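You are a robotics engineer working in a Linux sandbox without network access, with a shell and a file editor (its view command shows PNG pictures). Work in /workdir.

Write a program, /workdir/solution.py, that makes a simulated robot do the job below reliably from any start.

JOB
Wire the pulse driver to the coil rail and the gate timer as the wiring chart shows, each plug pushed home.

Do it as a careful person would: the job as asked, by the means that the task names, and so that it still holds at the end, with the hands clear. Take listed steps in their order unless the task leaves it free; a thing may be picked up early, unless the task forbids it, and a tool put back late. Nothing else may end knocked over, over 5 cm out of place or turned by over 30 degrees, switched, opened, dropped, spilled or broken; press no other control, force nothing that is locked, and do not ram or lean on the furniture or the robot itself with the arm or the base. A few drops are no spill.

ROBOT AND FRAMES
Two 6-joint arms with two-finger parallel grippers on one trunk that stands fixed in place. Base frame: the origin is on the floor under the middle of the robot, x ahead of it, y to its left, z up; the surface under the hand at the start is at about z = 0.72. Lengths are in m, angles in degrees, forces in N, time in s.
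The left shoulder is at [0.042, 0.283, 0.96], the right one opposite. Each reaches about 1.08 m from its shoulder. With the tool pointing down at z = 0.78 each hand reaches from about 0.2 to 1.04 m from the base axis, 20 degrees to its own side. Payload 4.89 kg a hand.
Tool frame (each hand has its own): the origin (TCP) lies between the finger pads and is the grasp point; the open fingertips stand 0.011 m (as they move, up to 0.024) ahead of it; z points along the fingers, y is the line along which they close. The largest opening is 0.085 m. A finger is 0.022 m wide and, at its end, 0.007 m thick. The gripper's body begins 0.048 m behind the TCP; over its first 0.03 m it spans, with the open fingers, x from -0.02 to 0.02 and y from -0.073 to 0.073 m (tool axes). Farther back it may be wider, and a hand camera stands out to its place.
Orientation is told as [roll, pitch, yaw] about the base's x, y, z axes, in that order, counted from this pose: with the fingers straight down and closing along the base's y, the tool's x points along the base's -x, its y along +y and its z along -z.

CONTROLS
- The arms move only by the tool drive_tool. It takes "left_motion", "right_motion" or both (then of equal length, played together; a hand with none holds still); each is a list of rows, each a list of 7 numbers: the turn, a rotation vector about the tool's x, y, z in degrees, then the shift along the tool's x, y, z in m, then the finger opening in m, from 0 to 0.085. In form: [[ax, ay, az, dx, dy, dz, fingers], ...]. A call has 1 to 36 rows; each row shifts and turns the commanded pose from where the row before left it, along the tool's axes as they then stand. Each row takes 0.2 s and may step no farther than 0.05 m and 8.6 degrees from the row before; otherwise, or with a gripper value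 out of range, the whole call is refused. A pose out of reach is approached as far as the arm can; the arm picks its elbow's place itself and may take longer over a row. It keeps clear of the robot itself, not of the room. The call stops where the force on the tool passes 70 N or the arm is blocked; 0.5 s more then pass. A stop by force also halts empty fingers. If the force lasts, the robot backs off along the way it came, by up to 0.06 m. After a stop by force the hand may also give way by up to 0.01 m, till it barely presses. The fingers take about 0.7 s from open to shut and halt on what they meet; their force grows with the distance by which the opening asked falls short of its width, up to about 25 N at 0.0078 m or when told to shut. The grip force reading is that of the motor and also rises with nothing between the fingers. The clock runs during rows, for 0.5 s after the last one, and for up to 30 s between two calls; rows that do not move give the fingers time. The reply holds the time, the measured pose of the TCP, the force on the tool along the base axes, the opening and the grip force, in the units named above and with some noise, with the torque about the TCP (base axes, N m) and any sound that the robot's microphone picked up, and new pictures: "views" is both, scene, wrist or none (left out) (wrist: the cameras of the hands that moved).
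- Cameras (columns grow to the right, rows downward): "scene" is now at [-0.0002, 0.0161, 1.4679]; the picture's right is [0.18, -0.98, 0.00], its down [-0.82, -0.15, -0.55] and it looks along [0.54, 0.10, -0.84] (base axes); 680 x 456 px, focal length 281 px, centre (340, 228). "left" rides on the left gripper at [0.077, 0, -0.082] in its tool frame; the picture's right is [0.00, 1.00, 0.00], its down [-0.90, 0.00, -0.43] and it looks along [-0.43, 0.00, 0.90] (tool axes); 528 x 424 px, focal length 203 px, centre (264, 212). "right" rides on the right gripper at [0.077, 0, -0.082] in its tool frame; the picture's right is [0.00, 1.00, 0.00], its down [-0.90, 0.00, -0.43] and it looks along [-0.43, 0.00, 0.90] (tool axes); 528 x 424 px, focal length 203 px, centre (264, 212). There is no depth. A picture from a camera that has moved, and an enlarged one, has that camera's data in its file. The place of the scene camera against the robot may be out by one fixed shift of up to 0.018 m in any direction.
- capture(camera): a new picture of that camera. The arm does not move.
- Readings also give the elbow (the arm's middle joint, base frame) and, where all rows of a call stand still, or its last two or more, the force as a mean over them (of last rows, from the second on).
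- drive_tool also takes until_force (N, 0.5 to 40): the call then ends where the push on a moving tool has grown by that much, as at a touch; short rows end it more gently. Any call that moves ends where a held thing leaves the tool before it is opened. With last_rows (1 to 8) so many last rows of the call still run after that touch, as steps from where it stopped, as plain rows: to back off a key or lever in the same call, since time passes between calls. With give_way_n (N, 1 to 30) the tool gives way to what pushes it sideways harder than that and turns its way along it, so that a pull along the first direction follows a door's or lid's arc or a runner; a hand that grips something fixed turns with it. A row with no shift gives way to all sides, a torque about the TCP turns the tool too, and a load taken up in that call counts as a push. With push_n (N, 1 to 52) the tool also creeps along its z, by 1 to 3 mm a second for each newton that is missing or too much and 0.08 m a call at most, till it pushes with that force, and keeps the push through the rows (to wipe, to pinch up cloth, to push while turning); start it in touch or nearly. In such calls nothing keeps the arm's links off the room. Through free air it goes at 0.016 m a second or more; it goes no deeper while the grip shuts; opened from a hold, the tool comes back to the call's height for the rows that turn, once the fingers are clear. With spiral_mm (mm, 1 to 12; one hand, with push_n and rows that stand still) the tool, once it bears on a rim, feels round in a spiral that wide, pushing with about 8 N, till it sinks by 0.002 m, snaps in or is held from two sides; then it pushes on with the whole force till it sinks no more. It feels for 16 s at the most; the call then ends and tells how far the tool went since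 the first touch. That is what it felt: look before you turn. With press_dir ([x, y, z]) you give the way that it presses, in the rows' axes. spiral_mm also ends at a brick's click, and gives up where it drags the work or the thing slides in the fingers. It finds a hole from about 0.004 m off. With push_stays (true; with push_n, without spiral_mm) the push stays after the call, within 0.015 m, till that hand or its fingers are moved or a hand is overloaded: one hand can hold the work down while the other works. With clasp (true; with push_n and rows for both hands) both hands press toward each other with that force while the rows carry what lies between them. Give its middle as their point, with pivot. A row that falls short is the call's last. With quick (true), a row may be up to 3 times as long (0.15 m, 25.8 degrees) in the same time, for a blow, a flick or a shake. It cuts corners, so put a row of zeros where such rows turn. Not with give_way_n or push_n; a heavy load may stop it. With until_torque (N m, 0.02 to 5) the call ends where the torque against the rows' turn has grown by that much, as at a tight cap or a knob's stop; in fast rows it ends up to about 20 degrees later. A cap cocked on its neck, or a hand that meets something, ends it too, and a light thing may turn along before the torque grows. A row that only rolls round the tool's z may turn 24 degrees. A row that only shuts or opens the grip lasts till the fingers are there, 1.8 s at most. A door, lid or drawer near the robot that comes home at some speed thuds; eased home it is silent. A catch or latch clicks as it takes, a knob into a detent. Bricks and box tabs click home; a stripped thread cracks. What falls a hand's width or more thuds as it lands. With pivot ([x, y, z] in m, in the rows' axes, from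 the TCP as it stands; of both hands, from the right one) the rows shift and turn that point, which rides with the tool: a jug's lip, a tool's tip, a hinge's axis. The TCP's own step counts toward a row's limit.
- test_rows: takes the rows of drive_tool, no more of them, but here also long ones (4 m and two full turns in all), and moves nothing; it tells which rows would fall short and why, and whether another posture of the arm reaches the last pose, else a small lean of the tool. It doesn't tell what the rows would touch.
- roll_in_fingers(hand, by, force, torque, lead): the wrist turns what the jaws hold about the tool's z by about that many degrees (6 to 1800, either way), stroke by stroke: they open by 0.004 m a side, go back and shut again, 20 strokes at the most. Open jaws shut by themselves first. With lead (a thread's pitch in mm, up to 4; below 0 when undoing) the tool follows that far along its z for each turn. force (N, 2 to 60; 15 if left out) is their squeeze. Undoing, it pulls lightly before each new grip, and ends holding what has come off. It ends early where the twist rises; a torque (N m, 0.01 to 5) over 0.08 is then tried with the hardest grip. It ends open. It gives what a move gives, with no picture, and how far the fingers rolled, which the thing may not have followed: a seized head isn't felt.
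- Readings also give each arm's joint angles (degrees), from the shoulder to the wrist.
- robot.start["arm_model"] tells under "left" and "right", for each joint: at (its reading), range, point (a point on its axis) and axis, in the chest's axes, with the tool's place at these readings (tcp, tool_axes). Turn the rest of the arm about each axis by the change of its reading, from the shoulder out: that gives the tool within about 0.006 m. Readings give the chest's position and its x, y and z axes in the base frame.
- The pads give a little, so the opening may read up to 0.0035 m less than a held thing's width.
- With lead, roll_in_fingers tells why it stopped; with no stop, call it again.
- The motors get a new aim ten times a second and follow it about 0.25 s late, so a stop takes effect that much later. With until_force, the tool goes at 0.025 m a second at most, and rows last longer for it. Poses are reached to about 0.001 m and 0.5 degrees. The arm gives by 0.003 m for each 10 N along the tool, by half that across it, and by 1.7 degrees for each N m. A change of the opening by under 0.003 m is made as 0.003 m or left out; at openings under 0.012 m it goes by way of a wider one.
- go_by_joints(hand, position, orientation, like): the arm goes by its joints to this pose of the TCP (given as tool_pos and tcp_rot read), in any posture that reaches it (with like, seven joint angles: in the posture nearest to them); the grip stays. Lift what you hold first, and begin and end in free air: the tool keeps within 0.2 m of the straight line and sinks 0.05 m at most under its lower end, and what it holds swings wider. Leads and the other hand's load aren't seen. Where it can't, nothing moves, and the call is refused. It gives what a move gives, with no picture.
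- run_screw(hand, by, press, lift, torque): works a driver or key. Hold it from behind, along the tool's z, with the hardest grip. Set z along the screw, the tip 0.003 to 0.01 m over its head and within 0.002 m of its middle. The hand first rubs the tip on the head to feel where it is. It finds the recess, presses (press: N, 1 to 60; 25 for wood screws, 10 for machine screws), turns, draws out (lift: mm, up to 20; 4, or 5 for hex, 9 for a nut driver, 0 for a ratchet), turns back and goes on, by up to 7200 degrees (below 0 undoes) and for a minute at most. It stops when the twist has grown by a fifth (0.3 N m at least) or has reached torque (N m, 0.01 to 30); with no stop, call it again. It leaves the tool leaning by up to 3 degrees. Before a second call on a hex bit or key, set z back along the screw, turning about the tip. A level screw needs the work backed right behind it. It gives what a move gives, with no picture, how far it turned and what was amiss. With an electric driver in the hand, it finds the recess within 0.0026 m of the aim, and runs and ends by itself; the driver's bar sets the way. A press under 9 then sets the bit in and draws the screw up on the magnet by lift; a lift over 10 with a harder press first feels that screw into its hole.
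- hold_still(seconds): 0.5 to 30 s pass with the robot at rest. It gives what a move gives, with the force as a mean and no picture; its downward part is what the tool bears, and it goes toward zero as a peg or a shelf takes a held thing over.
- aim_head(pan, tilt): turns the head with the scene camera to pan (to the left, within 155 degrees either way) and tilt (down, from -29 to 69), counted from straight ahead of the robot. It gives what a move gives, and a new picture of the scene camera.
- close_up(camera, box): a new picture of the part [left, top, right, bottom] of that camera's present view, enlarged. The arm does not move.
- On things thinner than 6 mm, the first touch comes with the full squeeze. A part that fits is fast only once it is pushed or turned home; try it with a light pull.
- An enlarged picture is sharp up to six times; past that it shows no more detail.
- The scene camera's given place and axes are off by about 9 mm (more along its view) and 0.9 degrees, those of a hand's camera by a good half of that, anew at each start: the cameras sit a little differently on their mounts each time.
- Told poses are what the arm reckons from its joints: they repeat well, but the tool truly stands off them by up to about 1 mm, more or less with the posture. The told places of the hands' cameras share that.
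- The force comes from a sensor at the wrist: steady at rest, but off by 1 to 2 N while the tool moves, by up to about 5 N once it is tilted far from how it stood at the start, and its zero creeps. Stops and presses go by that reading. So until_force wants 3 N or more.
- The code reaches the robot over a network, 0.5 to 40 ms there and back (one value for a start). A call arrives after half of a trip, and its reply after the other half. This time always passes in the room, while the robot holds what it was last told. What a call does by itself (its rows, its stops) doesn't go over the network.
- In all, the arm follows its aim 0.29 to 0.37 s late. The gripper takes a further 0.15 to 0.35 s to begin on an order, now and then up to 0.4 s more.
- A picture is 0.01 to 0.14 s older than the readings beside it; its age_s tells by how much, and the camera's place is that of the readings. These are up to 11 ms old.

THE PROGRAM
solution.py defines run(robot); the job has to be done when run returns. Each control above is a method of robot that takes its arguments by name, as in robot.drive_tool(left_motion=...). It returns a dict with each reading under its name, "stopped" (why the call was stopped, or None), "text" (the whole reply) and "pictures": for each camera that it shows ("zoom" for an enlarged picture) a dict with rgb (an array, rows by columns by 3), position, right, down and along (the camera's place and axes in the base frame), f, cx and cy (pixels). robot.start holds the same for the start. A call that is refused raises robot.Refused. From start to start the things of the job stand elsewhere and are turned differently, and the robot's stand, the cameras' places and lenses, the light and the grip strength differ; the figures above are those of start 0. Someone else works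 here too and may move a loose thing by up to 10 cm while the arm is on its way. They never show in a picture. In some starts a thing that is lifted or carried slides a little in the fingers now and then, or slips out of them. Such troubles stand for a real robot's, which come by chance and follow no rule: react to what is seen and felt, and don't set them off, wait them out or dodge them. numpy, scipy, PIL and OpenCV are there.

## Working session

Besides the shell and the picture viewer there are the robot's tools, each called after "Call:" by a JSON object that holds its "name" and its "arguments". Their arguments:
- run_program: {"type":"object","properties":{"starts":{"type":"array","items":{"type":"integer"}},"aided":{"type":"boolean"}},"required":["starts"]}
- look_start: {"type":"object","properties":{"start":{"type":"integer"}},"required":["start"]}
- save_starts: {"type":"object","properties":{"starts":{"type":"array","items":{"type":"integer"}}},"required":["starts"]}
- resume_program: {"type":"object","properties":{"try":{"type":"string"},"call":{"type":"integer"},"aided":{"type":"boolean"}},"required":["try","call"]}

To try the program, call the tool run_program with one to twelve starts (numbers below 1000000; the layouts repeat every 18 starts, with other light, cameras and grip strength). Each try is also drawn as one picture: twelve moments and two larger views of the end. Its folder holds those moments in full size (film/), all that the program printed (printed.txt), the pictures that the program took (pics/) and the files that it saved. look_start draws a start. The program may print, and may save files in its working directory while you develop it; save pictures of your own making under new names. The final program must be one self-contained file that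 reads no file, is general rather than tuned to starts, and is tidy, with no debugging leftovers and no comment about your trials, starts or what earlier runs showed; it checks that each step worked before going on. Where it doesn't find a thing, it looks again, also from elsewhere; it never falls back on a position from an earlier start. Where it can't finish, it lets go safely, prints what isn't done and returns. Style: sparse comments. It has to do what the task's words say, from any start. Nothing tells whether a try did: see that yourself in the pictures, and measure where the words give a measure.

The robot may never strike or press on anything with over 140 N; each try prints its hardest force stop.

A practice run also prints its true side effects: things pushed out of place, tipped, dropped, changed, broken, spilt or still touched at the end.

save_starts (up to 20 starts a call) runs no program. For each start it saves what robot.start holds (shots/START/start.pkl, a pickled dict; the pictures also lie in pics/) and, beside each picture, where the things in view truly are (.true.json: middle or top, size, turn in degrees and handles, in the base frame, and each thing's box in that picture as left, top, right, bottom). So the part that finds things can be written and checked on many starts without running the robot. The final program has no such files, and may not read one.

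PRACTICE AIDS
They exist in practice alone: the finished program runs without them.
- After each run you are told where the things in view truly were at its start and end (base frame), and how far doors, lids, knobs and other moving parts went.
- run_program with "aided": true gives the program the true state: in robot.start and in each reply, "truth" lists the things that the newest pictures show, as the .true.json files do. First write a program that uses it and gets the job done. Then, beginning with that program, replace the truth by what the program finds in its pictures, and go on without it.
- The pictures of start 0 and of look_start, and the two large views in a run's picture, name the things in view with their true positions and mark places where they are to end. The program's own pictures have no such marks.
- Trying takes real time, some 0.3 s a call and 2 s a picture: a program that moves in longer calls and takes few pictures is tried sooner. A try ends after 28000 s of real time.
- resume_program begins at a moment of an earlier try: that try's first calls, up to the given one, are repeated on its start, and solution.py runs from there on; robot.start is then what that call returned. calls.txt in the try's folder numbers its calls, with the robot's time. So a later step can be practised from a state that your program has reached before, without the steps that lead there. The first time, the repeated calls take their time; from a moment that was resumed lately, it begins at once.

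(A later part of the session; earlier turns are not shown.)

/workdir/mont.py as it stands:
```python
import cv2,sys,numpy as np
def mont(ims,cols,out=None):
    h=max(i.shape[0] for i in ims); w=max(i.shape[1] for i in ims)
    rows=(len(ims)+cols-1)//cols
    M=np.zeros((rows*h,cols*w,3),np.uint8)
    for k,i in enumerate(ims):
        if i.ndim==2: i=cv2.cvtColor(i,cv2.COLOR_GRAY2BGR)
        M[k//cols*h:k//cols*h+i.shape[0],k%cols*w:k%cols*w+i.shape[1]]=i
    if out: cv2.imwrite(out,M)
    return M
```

View /workdir/v/a.png

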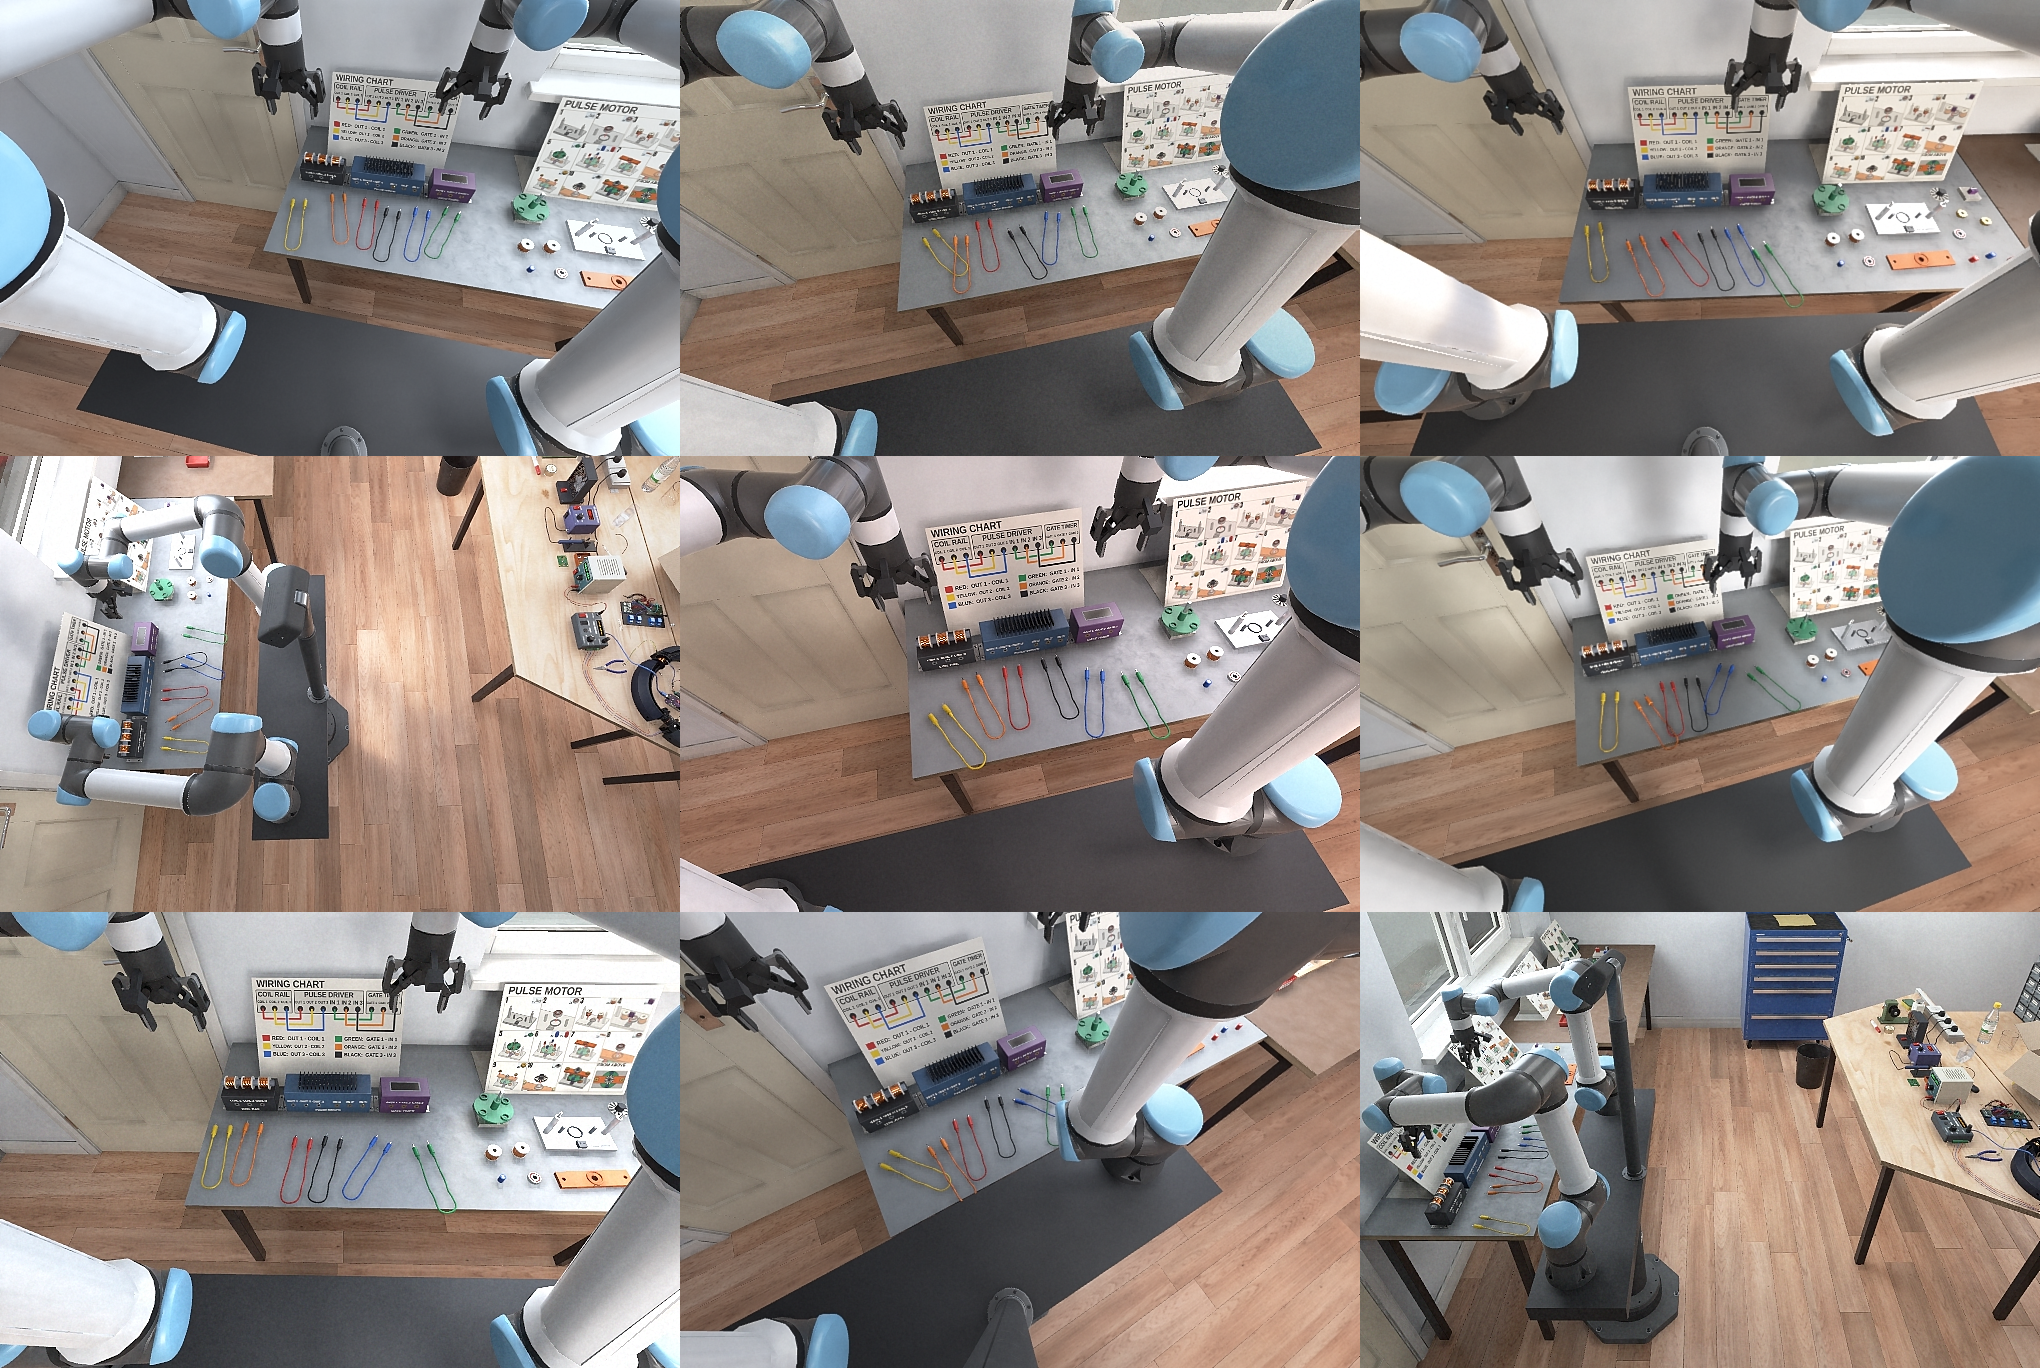

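View /workdir/v/b.png

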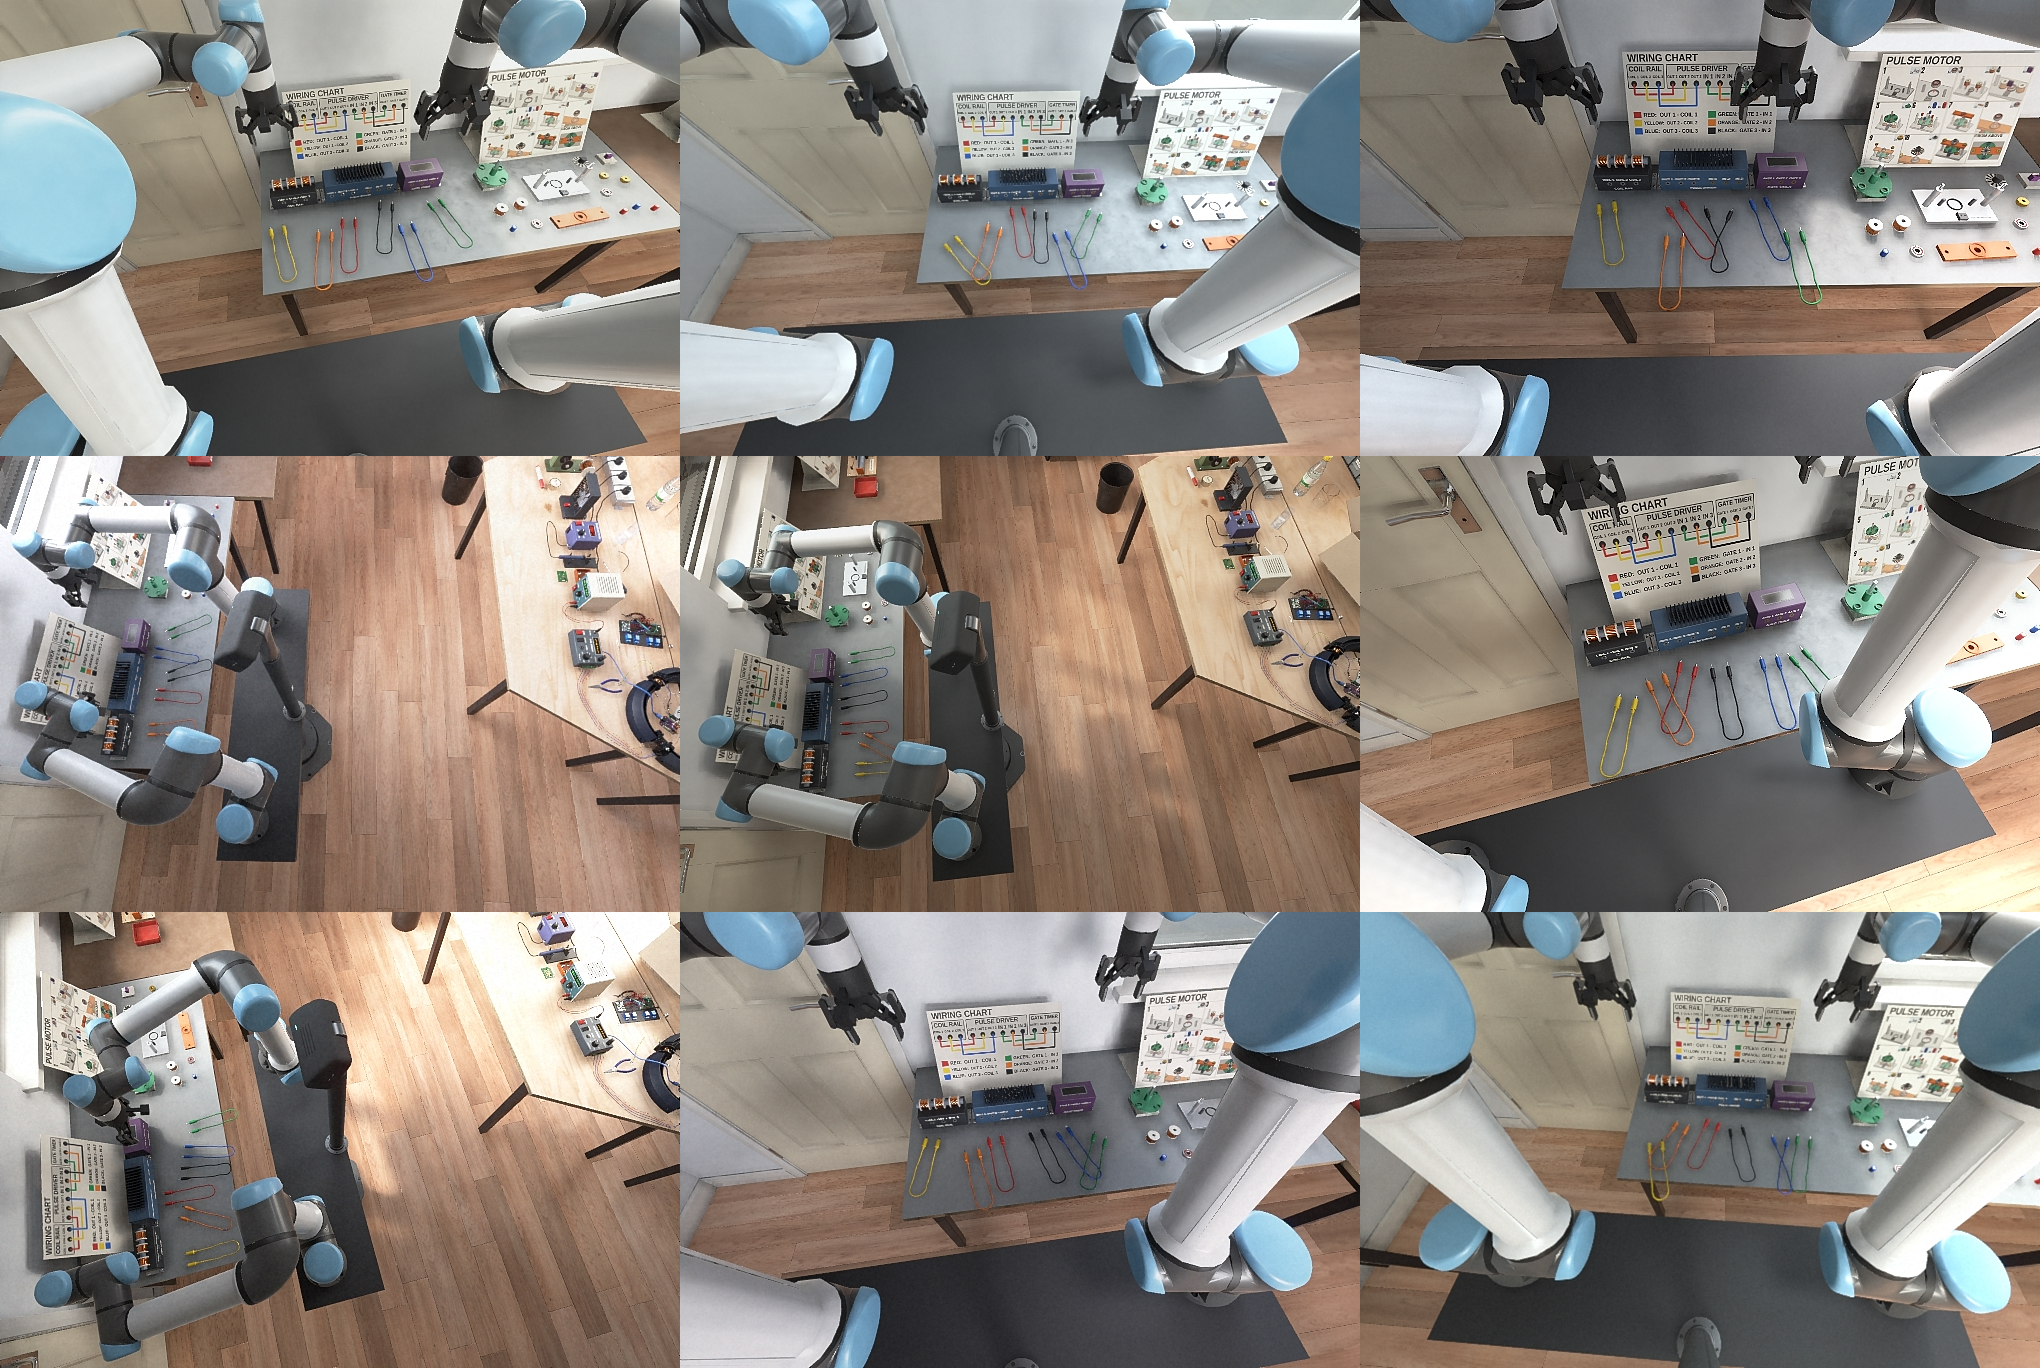

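View /workdir/v/c.png

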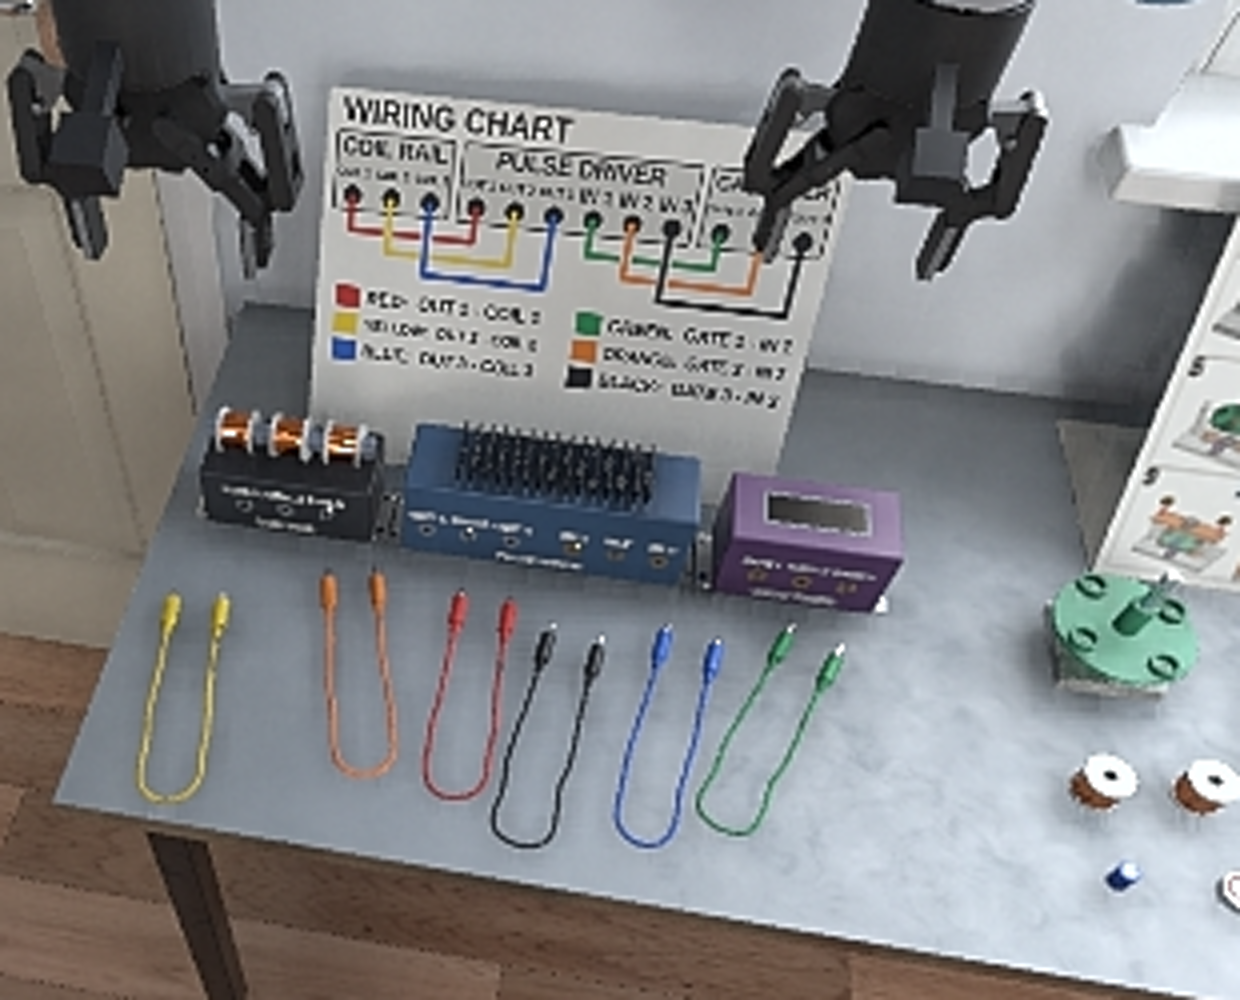

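```bash
cd /workdir; python3 -c "
import pickle,json,numpy as np
for s in range(18):
    d=pickle.load(open(f'shots/{s}/start.pkl','rb'))
    T={}
    for c in ['scene','left','right']:
        for t in json.load(open(f'shots/{s}/pics/000_{c}.true.json'))['things']:
            T[(t['name'],tuple(t['centre']))]=t
    print(s,'L',d['left_tool_pos'],d['left_tcp_rot'],'R',d['right_tool_pos'],d['right_tcp_rot'],d.get('head pan, tilt'),d['chest position'])
    print('   ',[ (c,d['pictures'][c]['f'],d['pictures'][c]['rgb'].shape) for c in d['pictures']], d['pictures']['scene']['position'])
    print('   ',[(k[0].replace(' plug',''),k[1],t['yaw']) for k,t in sorted(T.items()) if 'plug' in k[0]], set(k[0] for k in T if 'plug' not in k[0] and 'lead' not in k[0]))
"
```

```text
0 L [0.5122, 0.2256, 1.0946] [0.1, 0.1, -0.3] R [0.6264, -0.1559, 1.0621] [0.0, 0.0, 0.0] [10.6, 56.6] [-0.0001, 0.0, 0.9598]
    [('scene', 281.0, (456, 680, 3)), ('right', 202.9, (424, 528, 3)), ('left', 202.9, (424, 528, 3))] [-2.0000e-04  1.6100e-02  1.4679e+00]
    [('blue', (0.562, -0.161, 0.726), -99.0), ('blue', (0.569, -0.12, 0.726), -99.0), ('green', (0.571, -0.255, 0.726), -112.0), ('green', (0.587, -0.217, 0.726), -112.0), ('orange', (0.575, 0.162, 0.726), -76.0), ('orange', (0.585, 0.122, 0.726), -76.0), ('red', (0.574, 0.009, 0.726), -90.0), ('red', (0.574, 0.051, 0.726), -90.0), ('yellow', (0.529, 0.289, 0.726), -83.0), ('yellow', (0.534, 0.248, 0.726), -83.0)] set()
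1 L [0.5733, 0.2004, 1.0827] [0.0, -0.1, -0.1] R [0.6255, -0.2692, 1.0085] [0.0, 0.0, 0.1] [-11.1, 54.5] [0.0001, 0.0002, 0.96]
    [('scene', 278.3, (456, 680, 3)), ('right', 202.9, (424, 528, 3)), ('left', 202.9, (424, 528, 3))] [ 0.0028 -0.0174  1.4712]
    [('blue', (0.562, -0.241, 0.726), -108.0), ('blue', (0.575, -0.201, 0.726), -108.0), ('green', (0.573, -0.338, 0.726), -96.0), ('green', (0.577, -0.296, 0.726), -96.0), ('orange', (0.534, 0.072, 0.726), -92.0), ('orange', (0.539, 0.108, 0.726), -92.0), ('red', (0.583, 0.032, 0.726), -88.0), ('red', (0.584, -0.01, 0.726), -88.0), ('yellow', (0.55, 0.201, 0.726), -64.0), ('yellow', (0.581, 0.167, 0.726), -58.0)] set()
2 L [0.5568, 0.3642, 1.0239] [-0.1, 0.1, 0.0] R [0.5437, -0.1364, 1.0854] [0.1, 0.0, 0.0] [-2.7, 59.4] [0.0002, 0.0, 0.9601]
    [('scene', 282.2, (456, 680, 3)), ('right', 202.9, (424, 528, 3)), ('left', 202.9, (424, 528, 3))] [-0.0031 -0.0039  1.4638]
    [('blue', (0.432, -0.092, 0.726), -72.0), ('blue', (0.445, -0.132, 0.726), -72.0), ('green', (0.363, -0.169, 0.726), -66.0), ('green', (0.38, -0.207, 0.726), -66.0), ('orange', (0.402, 0.204, 0.726), -66.0), ('orange', (0.419, 0.166, 0.726), -66.0), ('red', (0.409, 0.098, 0.726), -56.0), ('red', (0.432, 0.064, 0.726), -56.0), ('yellow', (0.458, 0.339, 0.726), -76.0), ('yellow', (0.469, 0.298, 0.726), -76.0)] set()
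3 L [0.5719, 0.2211, 1.0806] [0.0, 0.0, 0.0] R [0.6341, -0.2933, 1.0308] [0.0, -0.1, -0.1] None [0.0001, -0.0, 0.96]
    [('scene', 385.7, (456, 680, 3)), ('right', 202.9, (424, 528, 3)), ('left', 202.9, (424, 528, 3))] [-0.1611  0.4052  2.3064]
    [('blue', (0.486, -0.198, 0.726), -114.0), ('blue', (0.503, -0.16, 0.726), -114.0), ('green', (0.497, -0.343, 0.726), -104.0), ('green', (0.508, -0.303, 0.726), -104.0), ('orange', (0.516, 0.113, 0.726), -60.0), ('orange', (0.537, 0.077, 0.726), -60.0), ('red', (0.567, -0.009, 0.726), -86.0), ('red', (0.57, -0.051, 0.726), -86.0), ('yellow', (0.542, 0.158, 0.726), -98.0), ('yellow', (0.548, 0.199, 0.726), -98.0)] set()
4 L [0.5512, 0.1034, 1.0085] [0.0, 0.0, 0.1] R [0.5833, -0.3668, 1.0323] [-0.1, -0.1, 0.0] [-12.6, 57.0] [-0.0001, -0.0001, 0.96]
    [('scene', 329.1, (456, 680, 3)), ('right', 202.9, (424, 528, 3)), ('left', 202.9, (424, 528, 3))] [-1.3000e-03 -1.9000e-02  1.4674e+00]
    [('blue', (0.458, -0.342, 0.726), -110.0), ('blue', (0.472, -0.303, 0.726), -110.0), ('green', (0.434, -0.399, 0.726), -89.0), ('green', (0.435, -0.441, 0.726), -89.0), ('orange', (0.515, 0.028, 0.726), -77.0), ('orange', (0.524, -0.013, 0.726), -77.0), ('red', (0.527, -0.127, 0.726), -95.0), ('red', (0.531, -0.085, 0.726), -95.0), ('yellow', (0.43, 0.121, 0.726), -63.0), ('yellow', (0.449, 0.083, 0.726), -63.0)] set()
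5 L [0.5832, 0.153, 1.0767] [0.0, 0.0, 0.2] R [0.5926, -0.2648, 1.0156] [0.0, 0.0, 0.0] [-15.4, 54.9] [0.0, 0.0001, 0.96]
    [('scene', 288.7, (456, 680, 3)), ('right', 202.9, (424, 528, 3)), ('left', 202.9, (424, 528, 3))] [ 7.0000e-04 -2.3900e-02  1.4706e+00]
    [('blue', (0.54, -0.277, 0.726), -126.0), ('blue', (0.555, -0.239, 0.726), -125.0), ('green', (0.496, -0.329, 0.726), -65.0), ('green', (0.514, -0.367, 0.726), -65.0), ('orange', (0.486, 0.045, 0.726), -71.0), ('orange', (0.493, 0.01, 0.726), -69.0), ('red', (0.525, -0.075, 0.726), -89.0), ('red', (0.532, -0.041, 0.726), -90.0), ('yellow', (0.533, 0.102, 0.726), -98.0), ('yellow', (0.538, 0.143, 0.726), -98.0)] set()
6 L [0.5382, 0.3121, 1.0914] [0.0, 0.0, 0.0] R [0.6106, -0.1484, 1.0869] [0.0, 0.0, 0.0] [1.0, 54.3] [0.0, 0.0001, 0.9601]
    [('scene', 343.3, (456, 680, 3)), ('right', 202.9, (424, 528, 3)), ('left', 202.9, (424, 528, 3))] [0.0048 0.0015 1.4715]
    [('blue', (0.511, -0.123, 0.726), -120.0), ('blue', (0.532, -0.087, 0.726), -120.0), ('green', (0.501, -0.198, 0.726), -77.0), ('green', (0.511, -0.239, 0.726), -77.0), ('orange', (0.572, 0.227, 0.726), -94.0), ('orange', (0.575, 0.269, 0.726), -94.0), ('red', (0.52, 0.086, 0.726), -97.0), ('red', (0.525, 0.127, 0.726), -97.0), ('yellow', (0.562, 0.354, 0.726), -89.0), ('yellow', (0.563, 0.312, 0.726), -89.0)] set()
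7 L [0.547, 0.1222, 1.077] [0.0, 0.0, 0.0] R [0.5247, -0.4864, 1.0707] [0.1, 0.0, 0.0] [-28.8, 64.5] [-0.0, -0.0001, 0.96]
    [('scene', 289.7, (456, 680, 3)), ('right', 202.9, (424, 528, 3)), ('left', 202.9, (424, 528, 3))] [-0.0207 -0.0359  1.4567]
    [('blue', (0.371, -0.283, 0.726), -51.0), ('blue', (0.395, -0.315, 0.726), -54.0), ('green', (0.341, -0.416, 0.726), -120.0), ('green', (0.362, -0.377, 0.726), -123.0), ('orange', (0.35, 0.007, 0.726), -83.0), ('orange', (0.355, -0.032, 0.726), -88.0), ('red', (0.383, -0.125, 0.726), -101.0), ('red', (0.391, -0.083, 0.726), -101.0), ('yellow', (0.366, 0.129, 0.726), -53.0), ('yellow', (0.391, 0.096, 0.726), -52.0)] set()
8 L [0.5441, 0.1354, 1.0396] [0.0, 0.0, 0.1] R [0.573, -0.3914, 1.0373] [0.0, 0.0, 0.1] None [-0.0, 0.0001, 0.9599]
    [('scene', 502.2, (456, 680, 3)), ('right', 202.9, (424, 528, 3)), ('left', 202.9, (424, 528, 3))] [-0.331   1.3405  2.0555]
    [('blue', (0.401, -0.283, 0.726), -96.0), ('blue', (0.405, -0.242, 0.726), -96.0), ('green', (0.421, -0.326, 0.726), -79.0), ('green', (0.429, -0.367, 0.726), -79.0), ('orange', (0.44, -0.001, 0.726), -80.0), ('orange', (0.446, 0.033, 0.726), -85.0), ('red', (0.462, -0.101, 0.726), -105.0), ('red', (0.472, -0.061, 0.726), -104.0), ('yellow', (0.431, 0.154, 0.726), -103.0), ('yellow', (0.44, 0.195, 0.726), -103.0)] set()
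9 L [0.641, 0.0855, 1.004] [0.0, 0.0, 0.0] R [0.4768, -0.2943, 1.0946] [0.0, 0.0, 0.0] [-9.2, 54.9] [0.0002, -0.0001, 0.9599]
    [('scene', 291.7, (456, 680, 3)), ('right', 202.9, (424, 528, 3)), ('left', 202.9, (424, 528, 3))] [ 0.0026 -0.0144  1.4705]
    [('blue', (0.482, -0.258, 0.726), -89.0), ('blue', (0.483, -0.3, 0.726), -89.0), ('green', (0.556, -0.384, 0.726), -77.0), ('green', (0.565, -0.424, 0.726), -77.0), ('orange', (0.498, -0.038, 0.726), -101.0), ('orange', (0.506, 0.003, 0.726), -101.0), ('red', (0.532, -0.122, 0.726), -100.0), ('red', (0.54, -0.08, 0.726), -100.0), ('yellow', (0.54, 0.148, 0.726), -83.0), ('yellow', (0.546, 0.107, 0.726), -83.0)] set()
10 L [0.5115, 0.2297, 1.0901] [0.2, 0.0, 0.0] R [0.5891, -0.2732, 1.0103] [0.0, 0.0, 0.1] [-3.9, 57.5] [-0.0001, -0.0, 0.9599]
    [('scene', 255.9, (456, 680, 3)), ('right', 202.9, (424, 528, 3)), ('left', 202.9, (424, 528, 3))] [-2.0000e-04 -5.9000e-03  1.4666e+00]
    [('blue', (0.42, -0.156, 0.726), -79.0), ('blue', (0.428, -0.199, 0.726), -79.0), ('green', (0.494, -0.322, 0.726), -120.0), ('green', (0.514, -0.285, 0.726), -120.0), ('orange', (0.45, 0.026, 0.726), -104.0), ('orange', (0.471, 0.069, 0.726), -99.0), ('red', (0.529, -0.016, 0.726), -83.0), ('red', (0.534, -0.058, 0.726), -83.0), ('yellow', (0.402, 0.196, 0.726), -51.0), ('yellow', (0.428, 0.164, 0.726), -51.0)] set()
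11 L [0.508, 0.2382, 1.0748] [-0.2, -0.1, 0.1] R [0.5453, -0.1298, 1.0441] [0.0, 0.0, 0.0] [-0.9, 55.8] [-0.0, 0.0, 0.9602]
    [('scene', 340.4, (456, 680, 3)), ('right', 202.9, (424, 528, 3)), ('left', 202.9, (424, 528, 3))] [ 2.6000e-03 -1.4000e-03  1.4692e+00]
    [('blue', (0.579, -0.144, 0.726), -77.0), ('blue', (0.588, -0.185, 0.726), -77.0), ('green', (0.473, -0.221, 0.726), -86.0), ('green', (0.475, -0.263, 0.726), -86.0), ('orange', (0.462, 0.046, 0.726), -93.0), ('orange', (0.464, 0.088, 0.726), -93.0), ('red', (0.557, 0.081, 0.726), -59.0), ('red', (0.578, 0.045, 0.726), -60.0), ('yellow', (0.567, 0.274, 0.726), -77.0), ('yellow', (0.577, 0.233, 0.726), -77.0)] set()
12 L [0.5518, 0.0974, 1.0404] [0.0, -0.1, 0.0] R [0.6415, -0.3419, 1.0871] [0.0, 0.0, 0.0] None [0.0, 0.0001, 0.9599]
    [('scene', 391.6, (456, 680, 3)), ('right', 202.9, (424, 528, 3)), ('left', 202.9, (424, 528, 3))] [-0.252   0.3789  2.3021]
    [('blue', (0.532, -0.286, 0.726), -102.0), ('blue', (0.533, -0.244, 0.726), -99.0), ('green', (0.476, -0.341, 0.726), -63.0), ('green', (0.495, -0.379, 0.726), -63.0), ('orange', (0.503, 0.095, 0.726), -85.0), ('orange', (0.507, 0.053, 0.726), -85.0), ('red', (0.492, -0.096, 0.726), -94.0), ('red', (0.495, -0.054, 0.726), -94.0), ('yellow', (0.421, 0.097, 0.726), -96.0), ('yellow', (0.426, 0.139, 0.726), -96.0)] set()
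13 L [0.5461, 0.1242, 1.104] [-0.1, 0.0, 0.1] R [0.6015, -0.3535, 1.0855] [0.0, -0.1, 0.0] None [0.0001, 0.0, 0.96]
    [('scene', 386.5, (456, 680, 3)), ('right', 202.9, (424, 528, 3)), ('left', 202.9, (424, 528, 3))] [-0.1324  0.4327  2.2709]
    [('blue', (0.535, -0.243, 0.726), -82.0), ('blue', (0.541, -0.285, 0.726), -82.0), ('green', (0.504, -0.349, 0.726), -84.0), ('green', (0.508, -0.39, 0.726), -84.0), ('orange', (0.427, -0.006, 0.726), -123.0), ('orange', (0.448, 0.029, 0.726), -119.0), ('red', (0.522, -0.068, 0.726), -93.0), ('red', (0.524, -0.026, 0.726), -93.0), ('yellow', (0.454, 0.105, 0.726), -94.0), ('yellow', (0.455, 0.147, 0.726), -90.0)] set()
14 L [0.5593, 0.0335, 1.0723] [0.0, 0.1, 0.0] R [0.6236, -0.467, 1.0439] [0.0, -0.1, 0.0] [-15.1, 62.2] [0.0, 0.0001, 0.96]
    [('scene', 333.9, (456, 680, 3)), ('right', 202.9, (424, 528, 3)), ('left', 202.9, (424, 528, 3))] [-0.0101 -0.0204  1.4598]
    [('blue', (0.37, -0.333, 0.726), -97.0), ('blue', (0.375, -0.291, 0.726), -97.0), ('green', (0.365, -0.372, 0.726), -74.0), ('green', (0.377, -0.413, 0.726), -74.0), ('orange', (0.39, 0.005, 0.726), -80.0), ('orange', (0.401, -0.038, 0.726), -82.0), ('red', (0.4, -0.115, 0.726), -117.0), ('red', (0.423, -0.081, 0.726), -114.0), ('yellow', (0.35, 0.05, 0.726), -113.0), ('yellow', (0.367, 0.088, 0.726), -113.0)] set()
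15 L [0.6388, 0.3375, 1.0517] [0.0, 0.0, 0.1] R [0.5465, -0.1244, 1.0721] [0.0, 0.0, 0.0] None [-0.0, -0.0003, 0.96]
    [('scene', 404.7, (456, 680, 3)), ('right', 202.9, (424, 528, 3)), ('left', 202.9, (424, 528, 3))] [0.0355 0.4473 2.3039]
    [('blue', (0.486, -0.153, 0.726), -104.0), ('blue', (0.496, -0.113, 0.726), -104.0), ('green', (0.454, -0.213, 0.726), -84.0), ('green', (0.459, -0.254, 0.726), -84.0), ('orange', (0.522, 0.092, 0.726), -119.0), ('orange', (0.542, 0.128, 0.726), -119.0), ('red', (0.587, 0.015, 0.726), -93.0), ('red', (0.59, 0.057, 0.726), -93.0), ('yellow', (0.536, 0.258, 0.726), -89.0), ('yellow', (0.536, 0.3, 0.726), -89.0)] set()
16 L [0.5733, 0.2256, 1.0897] [0.1, 0.0, 0.0] R [0.6859, -0.3676, 1.0742] [-0.1, 0.0, 0.1] [-8.3, 57.1] [-0.0001, -0.0001, 0.9598]
    [('scene', 272.5, (456, 680, 3)), ('right', 202.9, (424, 528, 3)), ('left', 202.9, (424, 528, 3))] [-2.0000e-04 -1.2500e-02  1.4673e+00]
    [('blue', (0.495, -0.207, 0.726), -70.0), ('blue', (0.511, -0.245, 0.726), -70.0), ('green', (0.452, -0.346, 0.726), -119.0), ('green', (0.475, -0.315, 0.726), -118.0), ('orange', (0.46, 0.098, 0.726), -81.0), ('orange', (0.466, 0.056, 0.726), -81.0), ('red', (0.502, 0.022, 0.726), -84.0), ('red', (0.506, -0.02, 0.726), -84.0), ('yellow', (0.52, 0.186, 0.726), -103.0), ('yellow', (0.529, 0.227, 0.726), -103.0)] set()
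17 L [0.6314, 0.2885, 1.0313] [-0.1, -0.1, 0.1] R [0.677, -0.3228, 1.028] [-0.1, 0.0, 0.1] [3.8, 58.6] [0.0001, -0.0001, 0.96]
    [('scene', 264.5, (456, 680, 3)), ('right', 202.9, (424, 528, 3)), ('left', 202.9, (424, 528, 3))] [-0.002   0.0056  1.4649]
    [('blue', (0.448, -0.252, 0.727), 71.0), ('blue', (0.454, -0.209, 0.726), 104.0), ('green', (0.454, -0.328, 0.726), -103.0), ('green', (0.464, -0.287, 0.726), -103.0), ('orange', (0.477, 0.083, 0.726), -110.0), ('orange', (0.491, 0.122, 0.726), -110.0), ('red', (0.497, -0.023, 0.726), -108.0), ('red', (0.51, 0.017, 0.726), -108.0), ('yellow', (0.399, 0.194, 0.726), -77.0), ('yellow', (0.408, 0.154, 0.726), -77.0)] set()
```

```bash
cd /workdir; cat > base.py <<'E'
import pickle
import numpy as np
import cv2
from scipy.spatial.transform import Rotation as Rot

R0 = np.diag([-1.0, 1.0, -1.0])

def rpy(r, p, y):
    return Rot.from_euler('xyz', [r, p, y], degrees=True).as_matrix() @ R0

class Arms:
    def __init__(s, robot):
        s.r = robot
        s.last = robot.start
        s.grip = {'left': 0.085, 'right': 0.085}
    def pose(s, h):
        return np.array(s.last[h + '_tool_pos']), rpy(*s.last[h + '_tcp_rot'])
    def rows(s, h, p1, R1, grip, step=0.04, turn=7.5):
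        p0, Ra = s.pose(h)
        rv = Rot.from_matrix(Ra.T @ R1).as_rotvec(degrees=True)
        n = int(max(1, np.ceil(np.linalg.norm(p1 - p0) / step), np.ceil(np.linalg.norm(rv) / turn)))
        out = []
        R = Ra
        for i in range(n):
            out.append([*(rv / n), *(R.T @ (p1 - p0) / n), grip])
            R = R @ Rot.from_rotvec(rv / n, degrees=True).as_matrix()
        return [[float(v) for v in r] for r in out]
    def go(s, h, p1, R1, grip=None, step=0.04, **kw):
        if grip is not None: s.grip[h] = grip
        rows = s.rows(h, np.array(p1, float), R1, s.grip[h], step)
        s.last = s.r.drive_tool(**{h + '_motion': rows}, **kw)
        p, R = s.pose(h)
        print('go', h, np.round(p1, 4), '->', p, s.last[h + '_tcp_rot'], 'F', s.last[h + '_force'], 'w', s.last[h + '_width'], s.last['stopped'], s.last['time_s'])
        return s.last
E
cat base.py > solution.py; cat >> solution.py <<'E'

def run(robot):
    a = Arms(robot)
    P = {}
    z = robot.close_up(camera='scene', box=[320, 65, 470, 165])
    print(z['text'])
    print({k: v for k, v in z['pictures']['zoom'].items() if k != 'rgb'}, z['pictures']['zoom']['rgb'].shape)
    a.go('left', [0.5, 0.35, 1.05], rpy(0, 0, 0))
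    r = a.go('right', [0.58, 0.0, 0.86], rpy(0, 0, 0), views='wrist')
    print(r['text'])
    r = a.go('right', [0.58, 0.0, 0.80], rpy(0, -15, 0), views='wrist')
    z = robot.close_up(camera='right', box=[132, 180, 396, 340])
    print({k: v for k, v in z['pictures']['zoom'].items() if k != 'rgb'}, z['pictures']['zoom']['rgb'].shape)
    r = a.go('right', [0.60, -0.17, 0.80], rpy(0, -15, 0), views='wrist')
    z = robot.close_up(camera='right', box=[176, 180, 352, 320])
    print({k: v for k, v in z['pictures']['zoom'].items() if k != 'rgb'}, z['pictures']['zoom']['rgb'].shape)
    r = a.go('right', [0.60, 0.17, 0.80], rpy(0, -15, 0), views='wrist')
    z = robot.close_up(camera='right', box=[176, 180, 352, 320])
    r = a.go('right', [0.574, 0.03, 0.77], rpy(0, 0, 0), views='both')
    z = robot.close_up(camera='right', box=[176, 160, 352, 300])
    r = a.go('right', [0.574, 0.03, 0.77], rpy(0, 0, 0), grip=0.012)
    r = robot.hold_still(seconds=1)
    robot.capture(camera='right')
    robot.close_up(camera='scene', box=[320, 125, 470, 225])
    r = a.go('right', [0.50, -0.12, 0.80], rpy(0, 0, 0), grip=0.085, views='wrist')
    z = robot.close_up(camera='right', box=[132, 212, 396, 424])
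E
```

```text
(no output)
```

Call:
{"name": "run_program", "arguments": {"starts": [0], "aided": true}}

```text
start 0: the program ran to its end; ended at 15 s after 17 calls; force stops 0; side effects: none; picture: runs/002_start0/film.png
truly, at the start (base frame, m): red lead middle [0.47, 0.03, 0.723]; red plug middle [0.574, 0.051, 0.726], turned -90.0 degrees; red plug middle [0.574, 0.009, 0.726], turned -90.0 degrees; yellow lead middle [0.428, 0.255, 0.723]; yellow plug middle [0.529, 0.289, 0.726], turned -83.0 degrees; yellow plug middle [0.534, 0.248, 0.726], turned -83.0 degrees; blue lead middle [0.462, -0.124, 0.723]; blue plug middle [0.569, -0.12, 0.726], turned -99.0 degrees; blue plug middle [0.562, -0.161, 0.726], turned -99.0 degrees; green lead middle [0.48, -0.197, 0.723]; green plug middle [0.587, -0.217, 0.726], turned -112.0 degrees; green plug middle [0.571, -0.255, 0.726], turned -112.0 degrees; orange lead middle [0.477, 0.117, 0.723]; orange plug middle [0.575, 0.162, 0.726], turned -76.0 degrees; orange plug middle [0.585, 0.122, 0.726], turned -76.0 degrees; black lead middle [0.442, -0.032, 0.723]
truly, at the end (base frame, m): red lead middle [0.47, 0.03, 0.723]; red plug middle [0.574, 0.051, 0.726], turned -90.0 degrees; red plug middle [0.574, 0.009, 0.726], turned -90.0 degrees; yellow lead middle [0.428, 0.255, 0.723]; yellow plug middle [0.529, 0.289, 0.726], turned -83.0 degrees; yellow plug middle [0.534, 0.248, 0.726], turned -83.0 degrees; blue lead middle [0.462, -0.124, 0.723]; blue plug middle [0.569, -0.12, 0.726], turned -99.0 degrees; blue plug middle [0.562, -0.161, 0.726], turned -99.0 degrees; green lead middle [0.48, -0.197, 0.723]; green plug middle [0.587, -0.217, 0.726], turned -112.0 degrees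; green plug middle [0.571, -0.255, 0.726], turned -112.0 degrees; orange lead middle [0.477, 0.117, 0.723]; orange plug middle [0.575, 0.162, 0.726], turned -76.0 degrees; orange plug middle [0.585, 0.122, 0.726], turned -76.0 degrees; black lead middle [0.442, -0.032, 0.723]
4.53 times; it has an f, cx and cy of its own
{'position': array([-2.0000e-04,  1.6100e-02,  1.4679e+00]), 'right': array([ 0.1848, -0.9828,  0.    ]), 'down': array([-0.8208, -0.1543, -0.5499]), 'along': array([ 0.5404,  0.1016, -0.8352]), 'f': 1273.9, 'cx': 90.7, 'cy': 740.3, 'age_s': 0.098} (456, 680, 3)
go left [0.5  0.35 1.05] -> [0.4996 0.3503 1.0499] [-0.1, 0.2, -0.3] F [0.0, -0.1, 0.3] w 0.0851 None 1.5
go right [0.58 0.   0.86] -> [5.801e-01 6.000e-04 8.597e-01] [-0.1, 0.0, 0.0] F [0.2, 0.1, 0.6] w 0.0851 None 3.5
time_s: 3.5
left_tool_pos: [0.4996, 0.3502, 1.0499]
left_tcp_rot: [0.0, 0.1, 0.2]
left_force: [0.2, 0.1, 0.4]
left_moment: [-0.02, 0.03, 0.0]
left_width: 0.0851
left_finger_force: 0.0
left_joint angles: [-8.5, -7.6, 0.0, 110.8, 103.0, 90.0, -8.2]
left_elbow: [0.0049, 0.4049, 1.381]
right_tool_pos: [0.5801, 0.0006, 0.8597]
right_tcp_rot: [-0.1, 0.0, 0.0]
right_force: [0.2, 0.1, 0.6]
right_moment: [0.02, 0.05, 0.0]
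right_width: 0.0851
right_finger_force: 0.1
right_joint angles: [27.4, 32.6, 0.0, 91.0, 123.5, 90.1, 27.4]
right_elbow: [0.2599, -0.3081, 1.318]
right joints allow a turn about the tool's z of: [140.0, -200.0]
chest position: [-0.0002, 0.0, 0.9598]
chest axes: [[1.0, 0.0001, 0.0001], [-0.0001, 1.0, 0.0001], [-0.0001, -0.0001, 1.0]]
head pan, tilt: [10.6, 56.6]
go right [0.58 0.   0.8 ] -> [ 0.5806 -0.0008  0.7998] [0.1, -15.0, 0.0] F [-0.8, -0.7, 0.6] w 0.0851 None 4.8
{'position': array([ 4.847e-01, -4.000e-04,  8.594e-01]), 'right': array([-4.0e-04,  1.0e+00,  1.9e-03]), 'down': array([ 0.7617, -0.0009,  0.648 ]), 'along': array([ 0.648 ,  0.0017, -0.7617]), 'f': 405.7, 'cx': 264.0, 'cy': 116.0, 'age_s': 0.095} (424, 528, 3)
go right [ 0.6  -0.17  0.8 ] -> [ 0.5997 -0.1699  0.8002] [0.2, -15.0, 0.1] F [-0.6, -0.3, 0.5] w 0.0851 None 6.4
{'position': array([ 0.5039, -0.1696,  0.8593]), 'right': array([-0.0019,  1.    ,  0.0041]), 'down': array([ 0.7615, -0.0013,  0.6482]), 'along': array([ 0.6482,  0.0044, -0.7614]), 'f': 608.6, 'cx': 264.0, 'cy': 98.0, 'age_s': 0.082} (424, 528, 3)
go right [0.6  0.17 0.8 ] -> [0.6001 0.1706 0.7982] [-0.5, -14.7, -0.1] F [0.1, -0.9, -0.6] w 0.0851 None 8.9
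go right [0.574 0.03  0.77 ] -> [0.5752 0.0298 0.7705] [0.6, -0.3, 0.1] F [0.1, -0.2, 0.1] w 0.0851 None 10.4
go right [0.574 0.03  0.77 ] -> [0.5743 0.0303 0.7696] [-0.2, 0.0, 0.0] F [0.1, 0.7, 0.3] w 0.0115 None 11.9
go right [ 0.5  -0.12  0.8 ] -> [ 0.4993 -0.1203  0.8003] [0.0, -0.3, 0.1] F [0.3, 0.6, 0.2] w 0.0851 None 15.2
```

```bash
cd /workdir; ls runs runs/002_start0 runs/002_start0/*/; cat runs/002_start0/calls.txt; python3 -c "
from mont import *
import glob
f=sorted(glob.glob('runs/002_start0/pics/*.png'));print(f)
ims=[cv2.imread(x) for x in f if '000_' not in x]
mont(ims[:6],3,'v/a.png');mont(ims[6:12],3,'v/b.png');mont(ims[12:],3,'v/c.png')
"
```

```text
runs:
002_start0

runs/002_start0:
calls.txt
film
film.png
pics
printed.txt
solution.py

runs/002_start0/film/:
00_0s.png
01_0s.png
02_6s.png
03_6s.png
04_6s.png
05_6s.png
06_10s.png
07_10s.png
08_10s.png
09_10s.png
10_15s.png
11_15s.png

runs/002_start0/pics/:
000_left.json
000_left.png
000_right.json
000_right.png
000_scene.json
000_scene.png
001_zoom.json
001_zoom.png
003_right.json
003_right.png
004_right.json
004_right.png
005_zoom.json
005_zoom.png
006_right.json
006_right.png
008_zoom.json
008_zoom.png
009_right.json
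009_right.png
010_zoom.json
010_zoom.png
011_right.json
011_right.png
011_scene.json
011_scene.png
012_zoom.json
012_zoom.png
015_right.json
015_right.png
016_zoom.json
016_zoom.png
017_right.json
017_right.png
018_zoom.json
018_zoom.png
1 0.1 s close_up
2 1.5 s drive_tool
3 3.5 s drive_tool
4 4.8 s drive_tool
5 4.8 s close_up
6 6.4 s drive_tool
7 6.5 s close_up
8 8.9 s drive_tool
9 9.0 s close_up
10 10.4 s drive_tool
11 10.4 s close_up
12 11.9 s drive_tool
13 13.5 s hold_still
14 13.5 s capture
15 13.5 s close_up
16 15.2 s drive_tool
17 15.2 s close_up
['runs/002_start0/pics/000_left.png', 'runs/002_start0/pics/000_right.png', 'runs/002_start0/pics/000_scene.png', 'runs/002_start0/pics/001_zoom.png', 'runs/002_start0/pics/003_right.png', 'runs/002_start0/pics/004_right.png', 'runs/002_start0/pics/005_zoom.png', 'runs/002_start0/pics/006_right.png', 'runs/002_start0/pics/008_zoom.png', 'runs/002_start0/pics/009_right.png', 'runs/002_start0/pics/010_zoom.png', 'runs/002_start0/pics/011_right.png', 'runs/002_start0/pics/011_scene.png', 'runs/002_start0/pics/012_zoom.png', 'runs/002_start0/pics/015_right.png', 'runs/002_start0/pics/016_zoom.png', 'runs/002_start0/pics/017_right.png', 'runs/002_start0/pics/018_zoom.png']
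```

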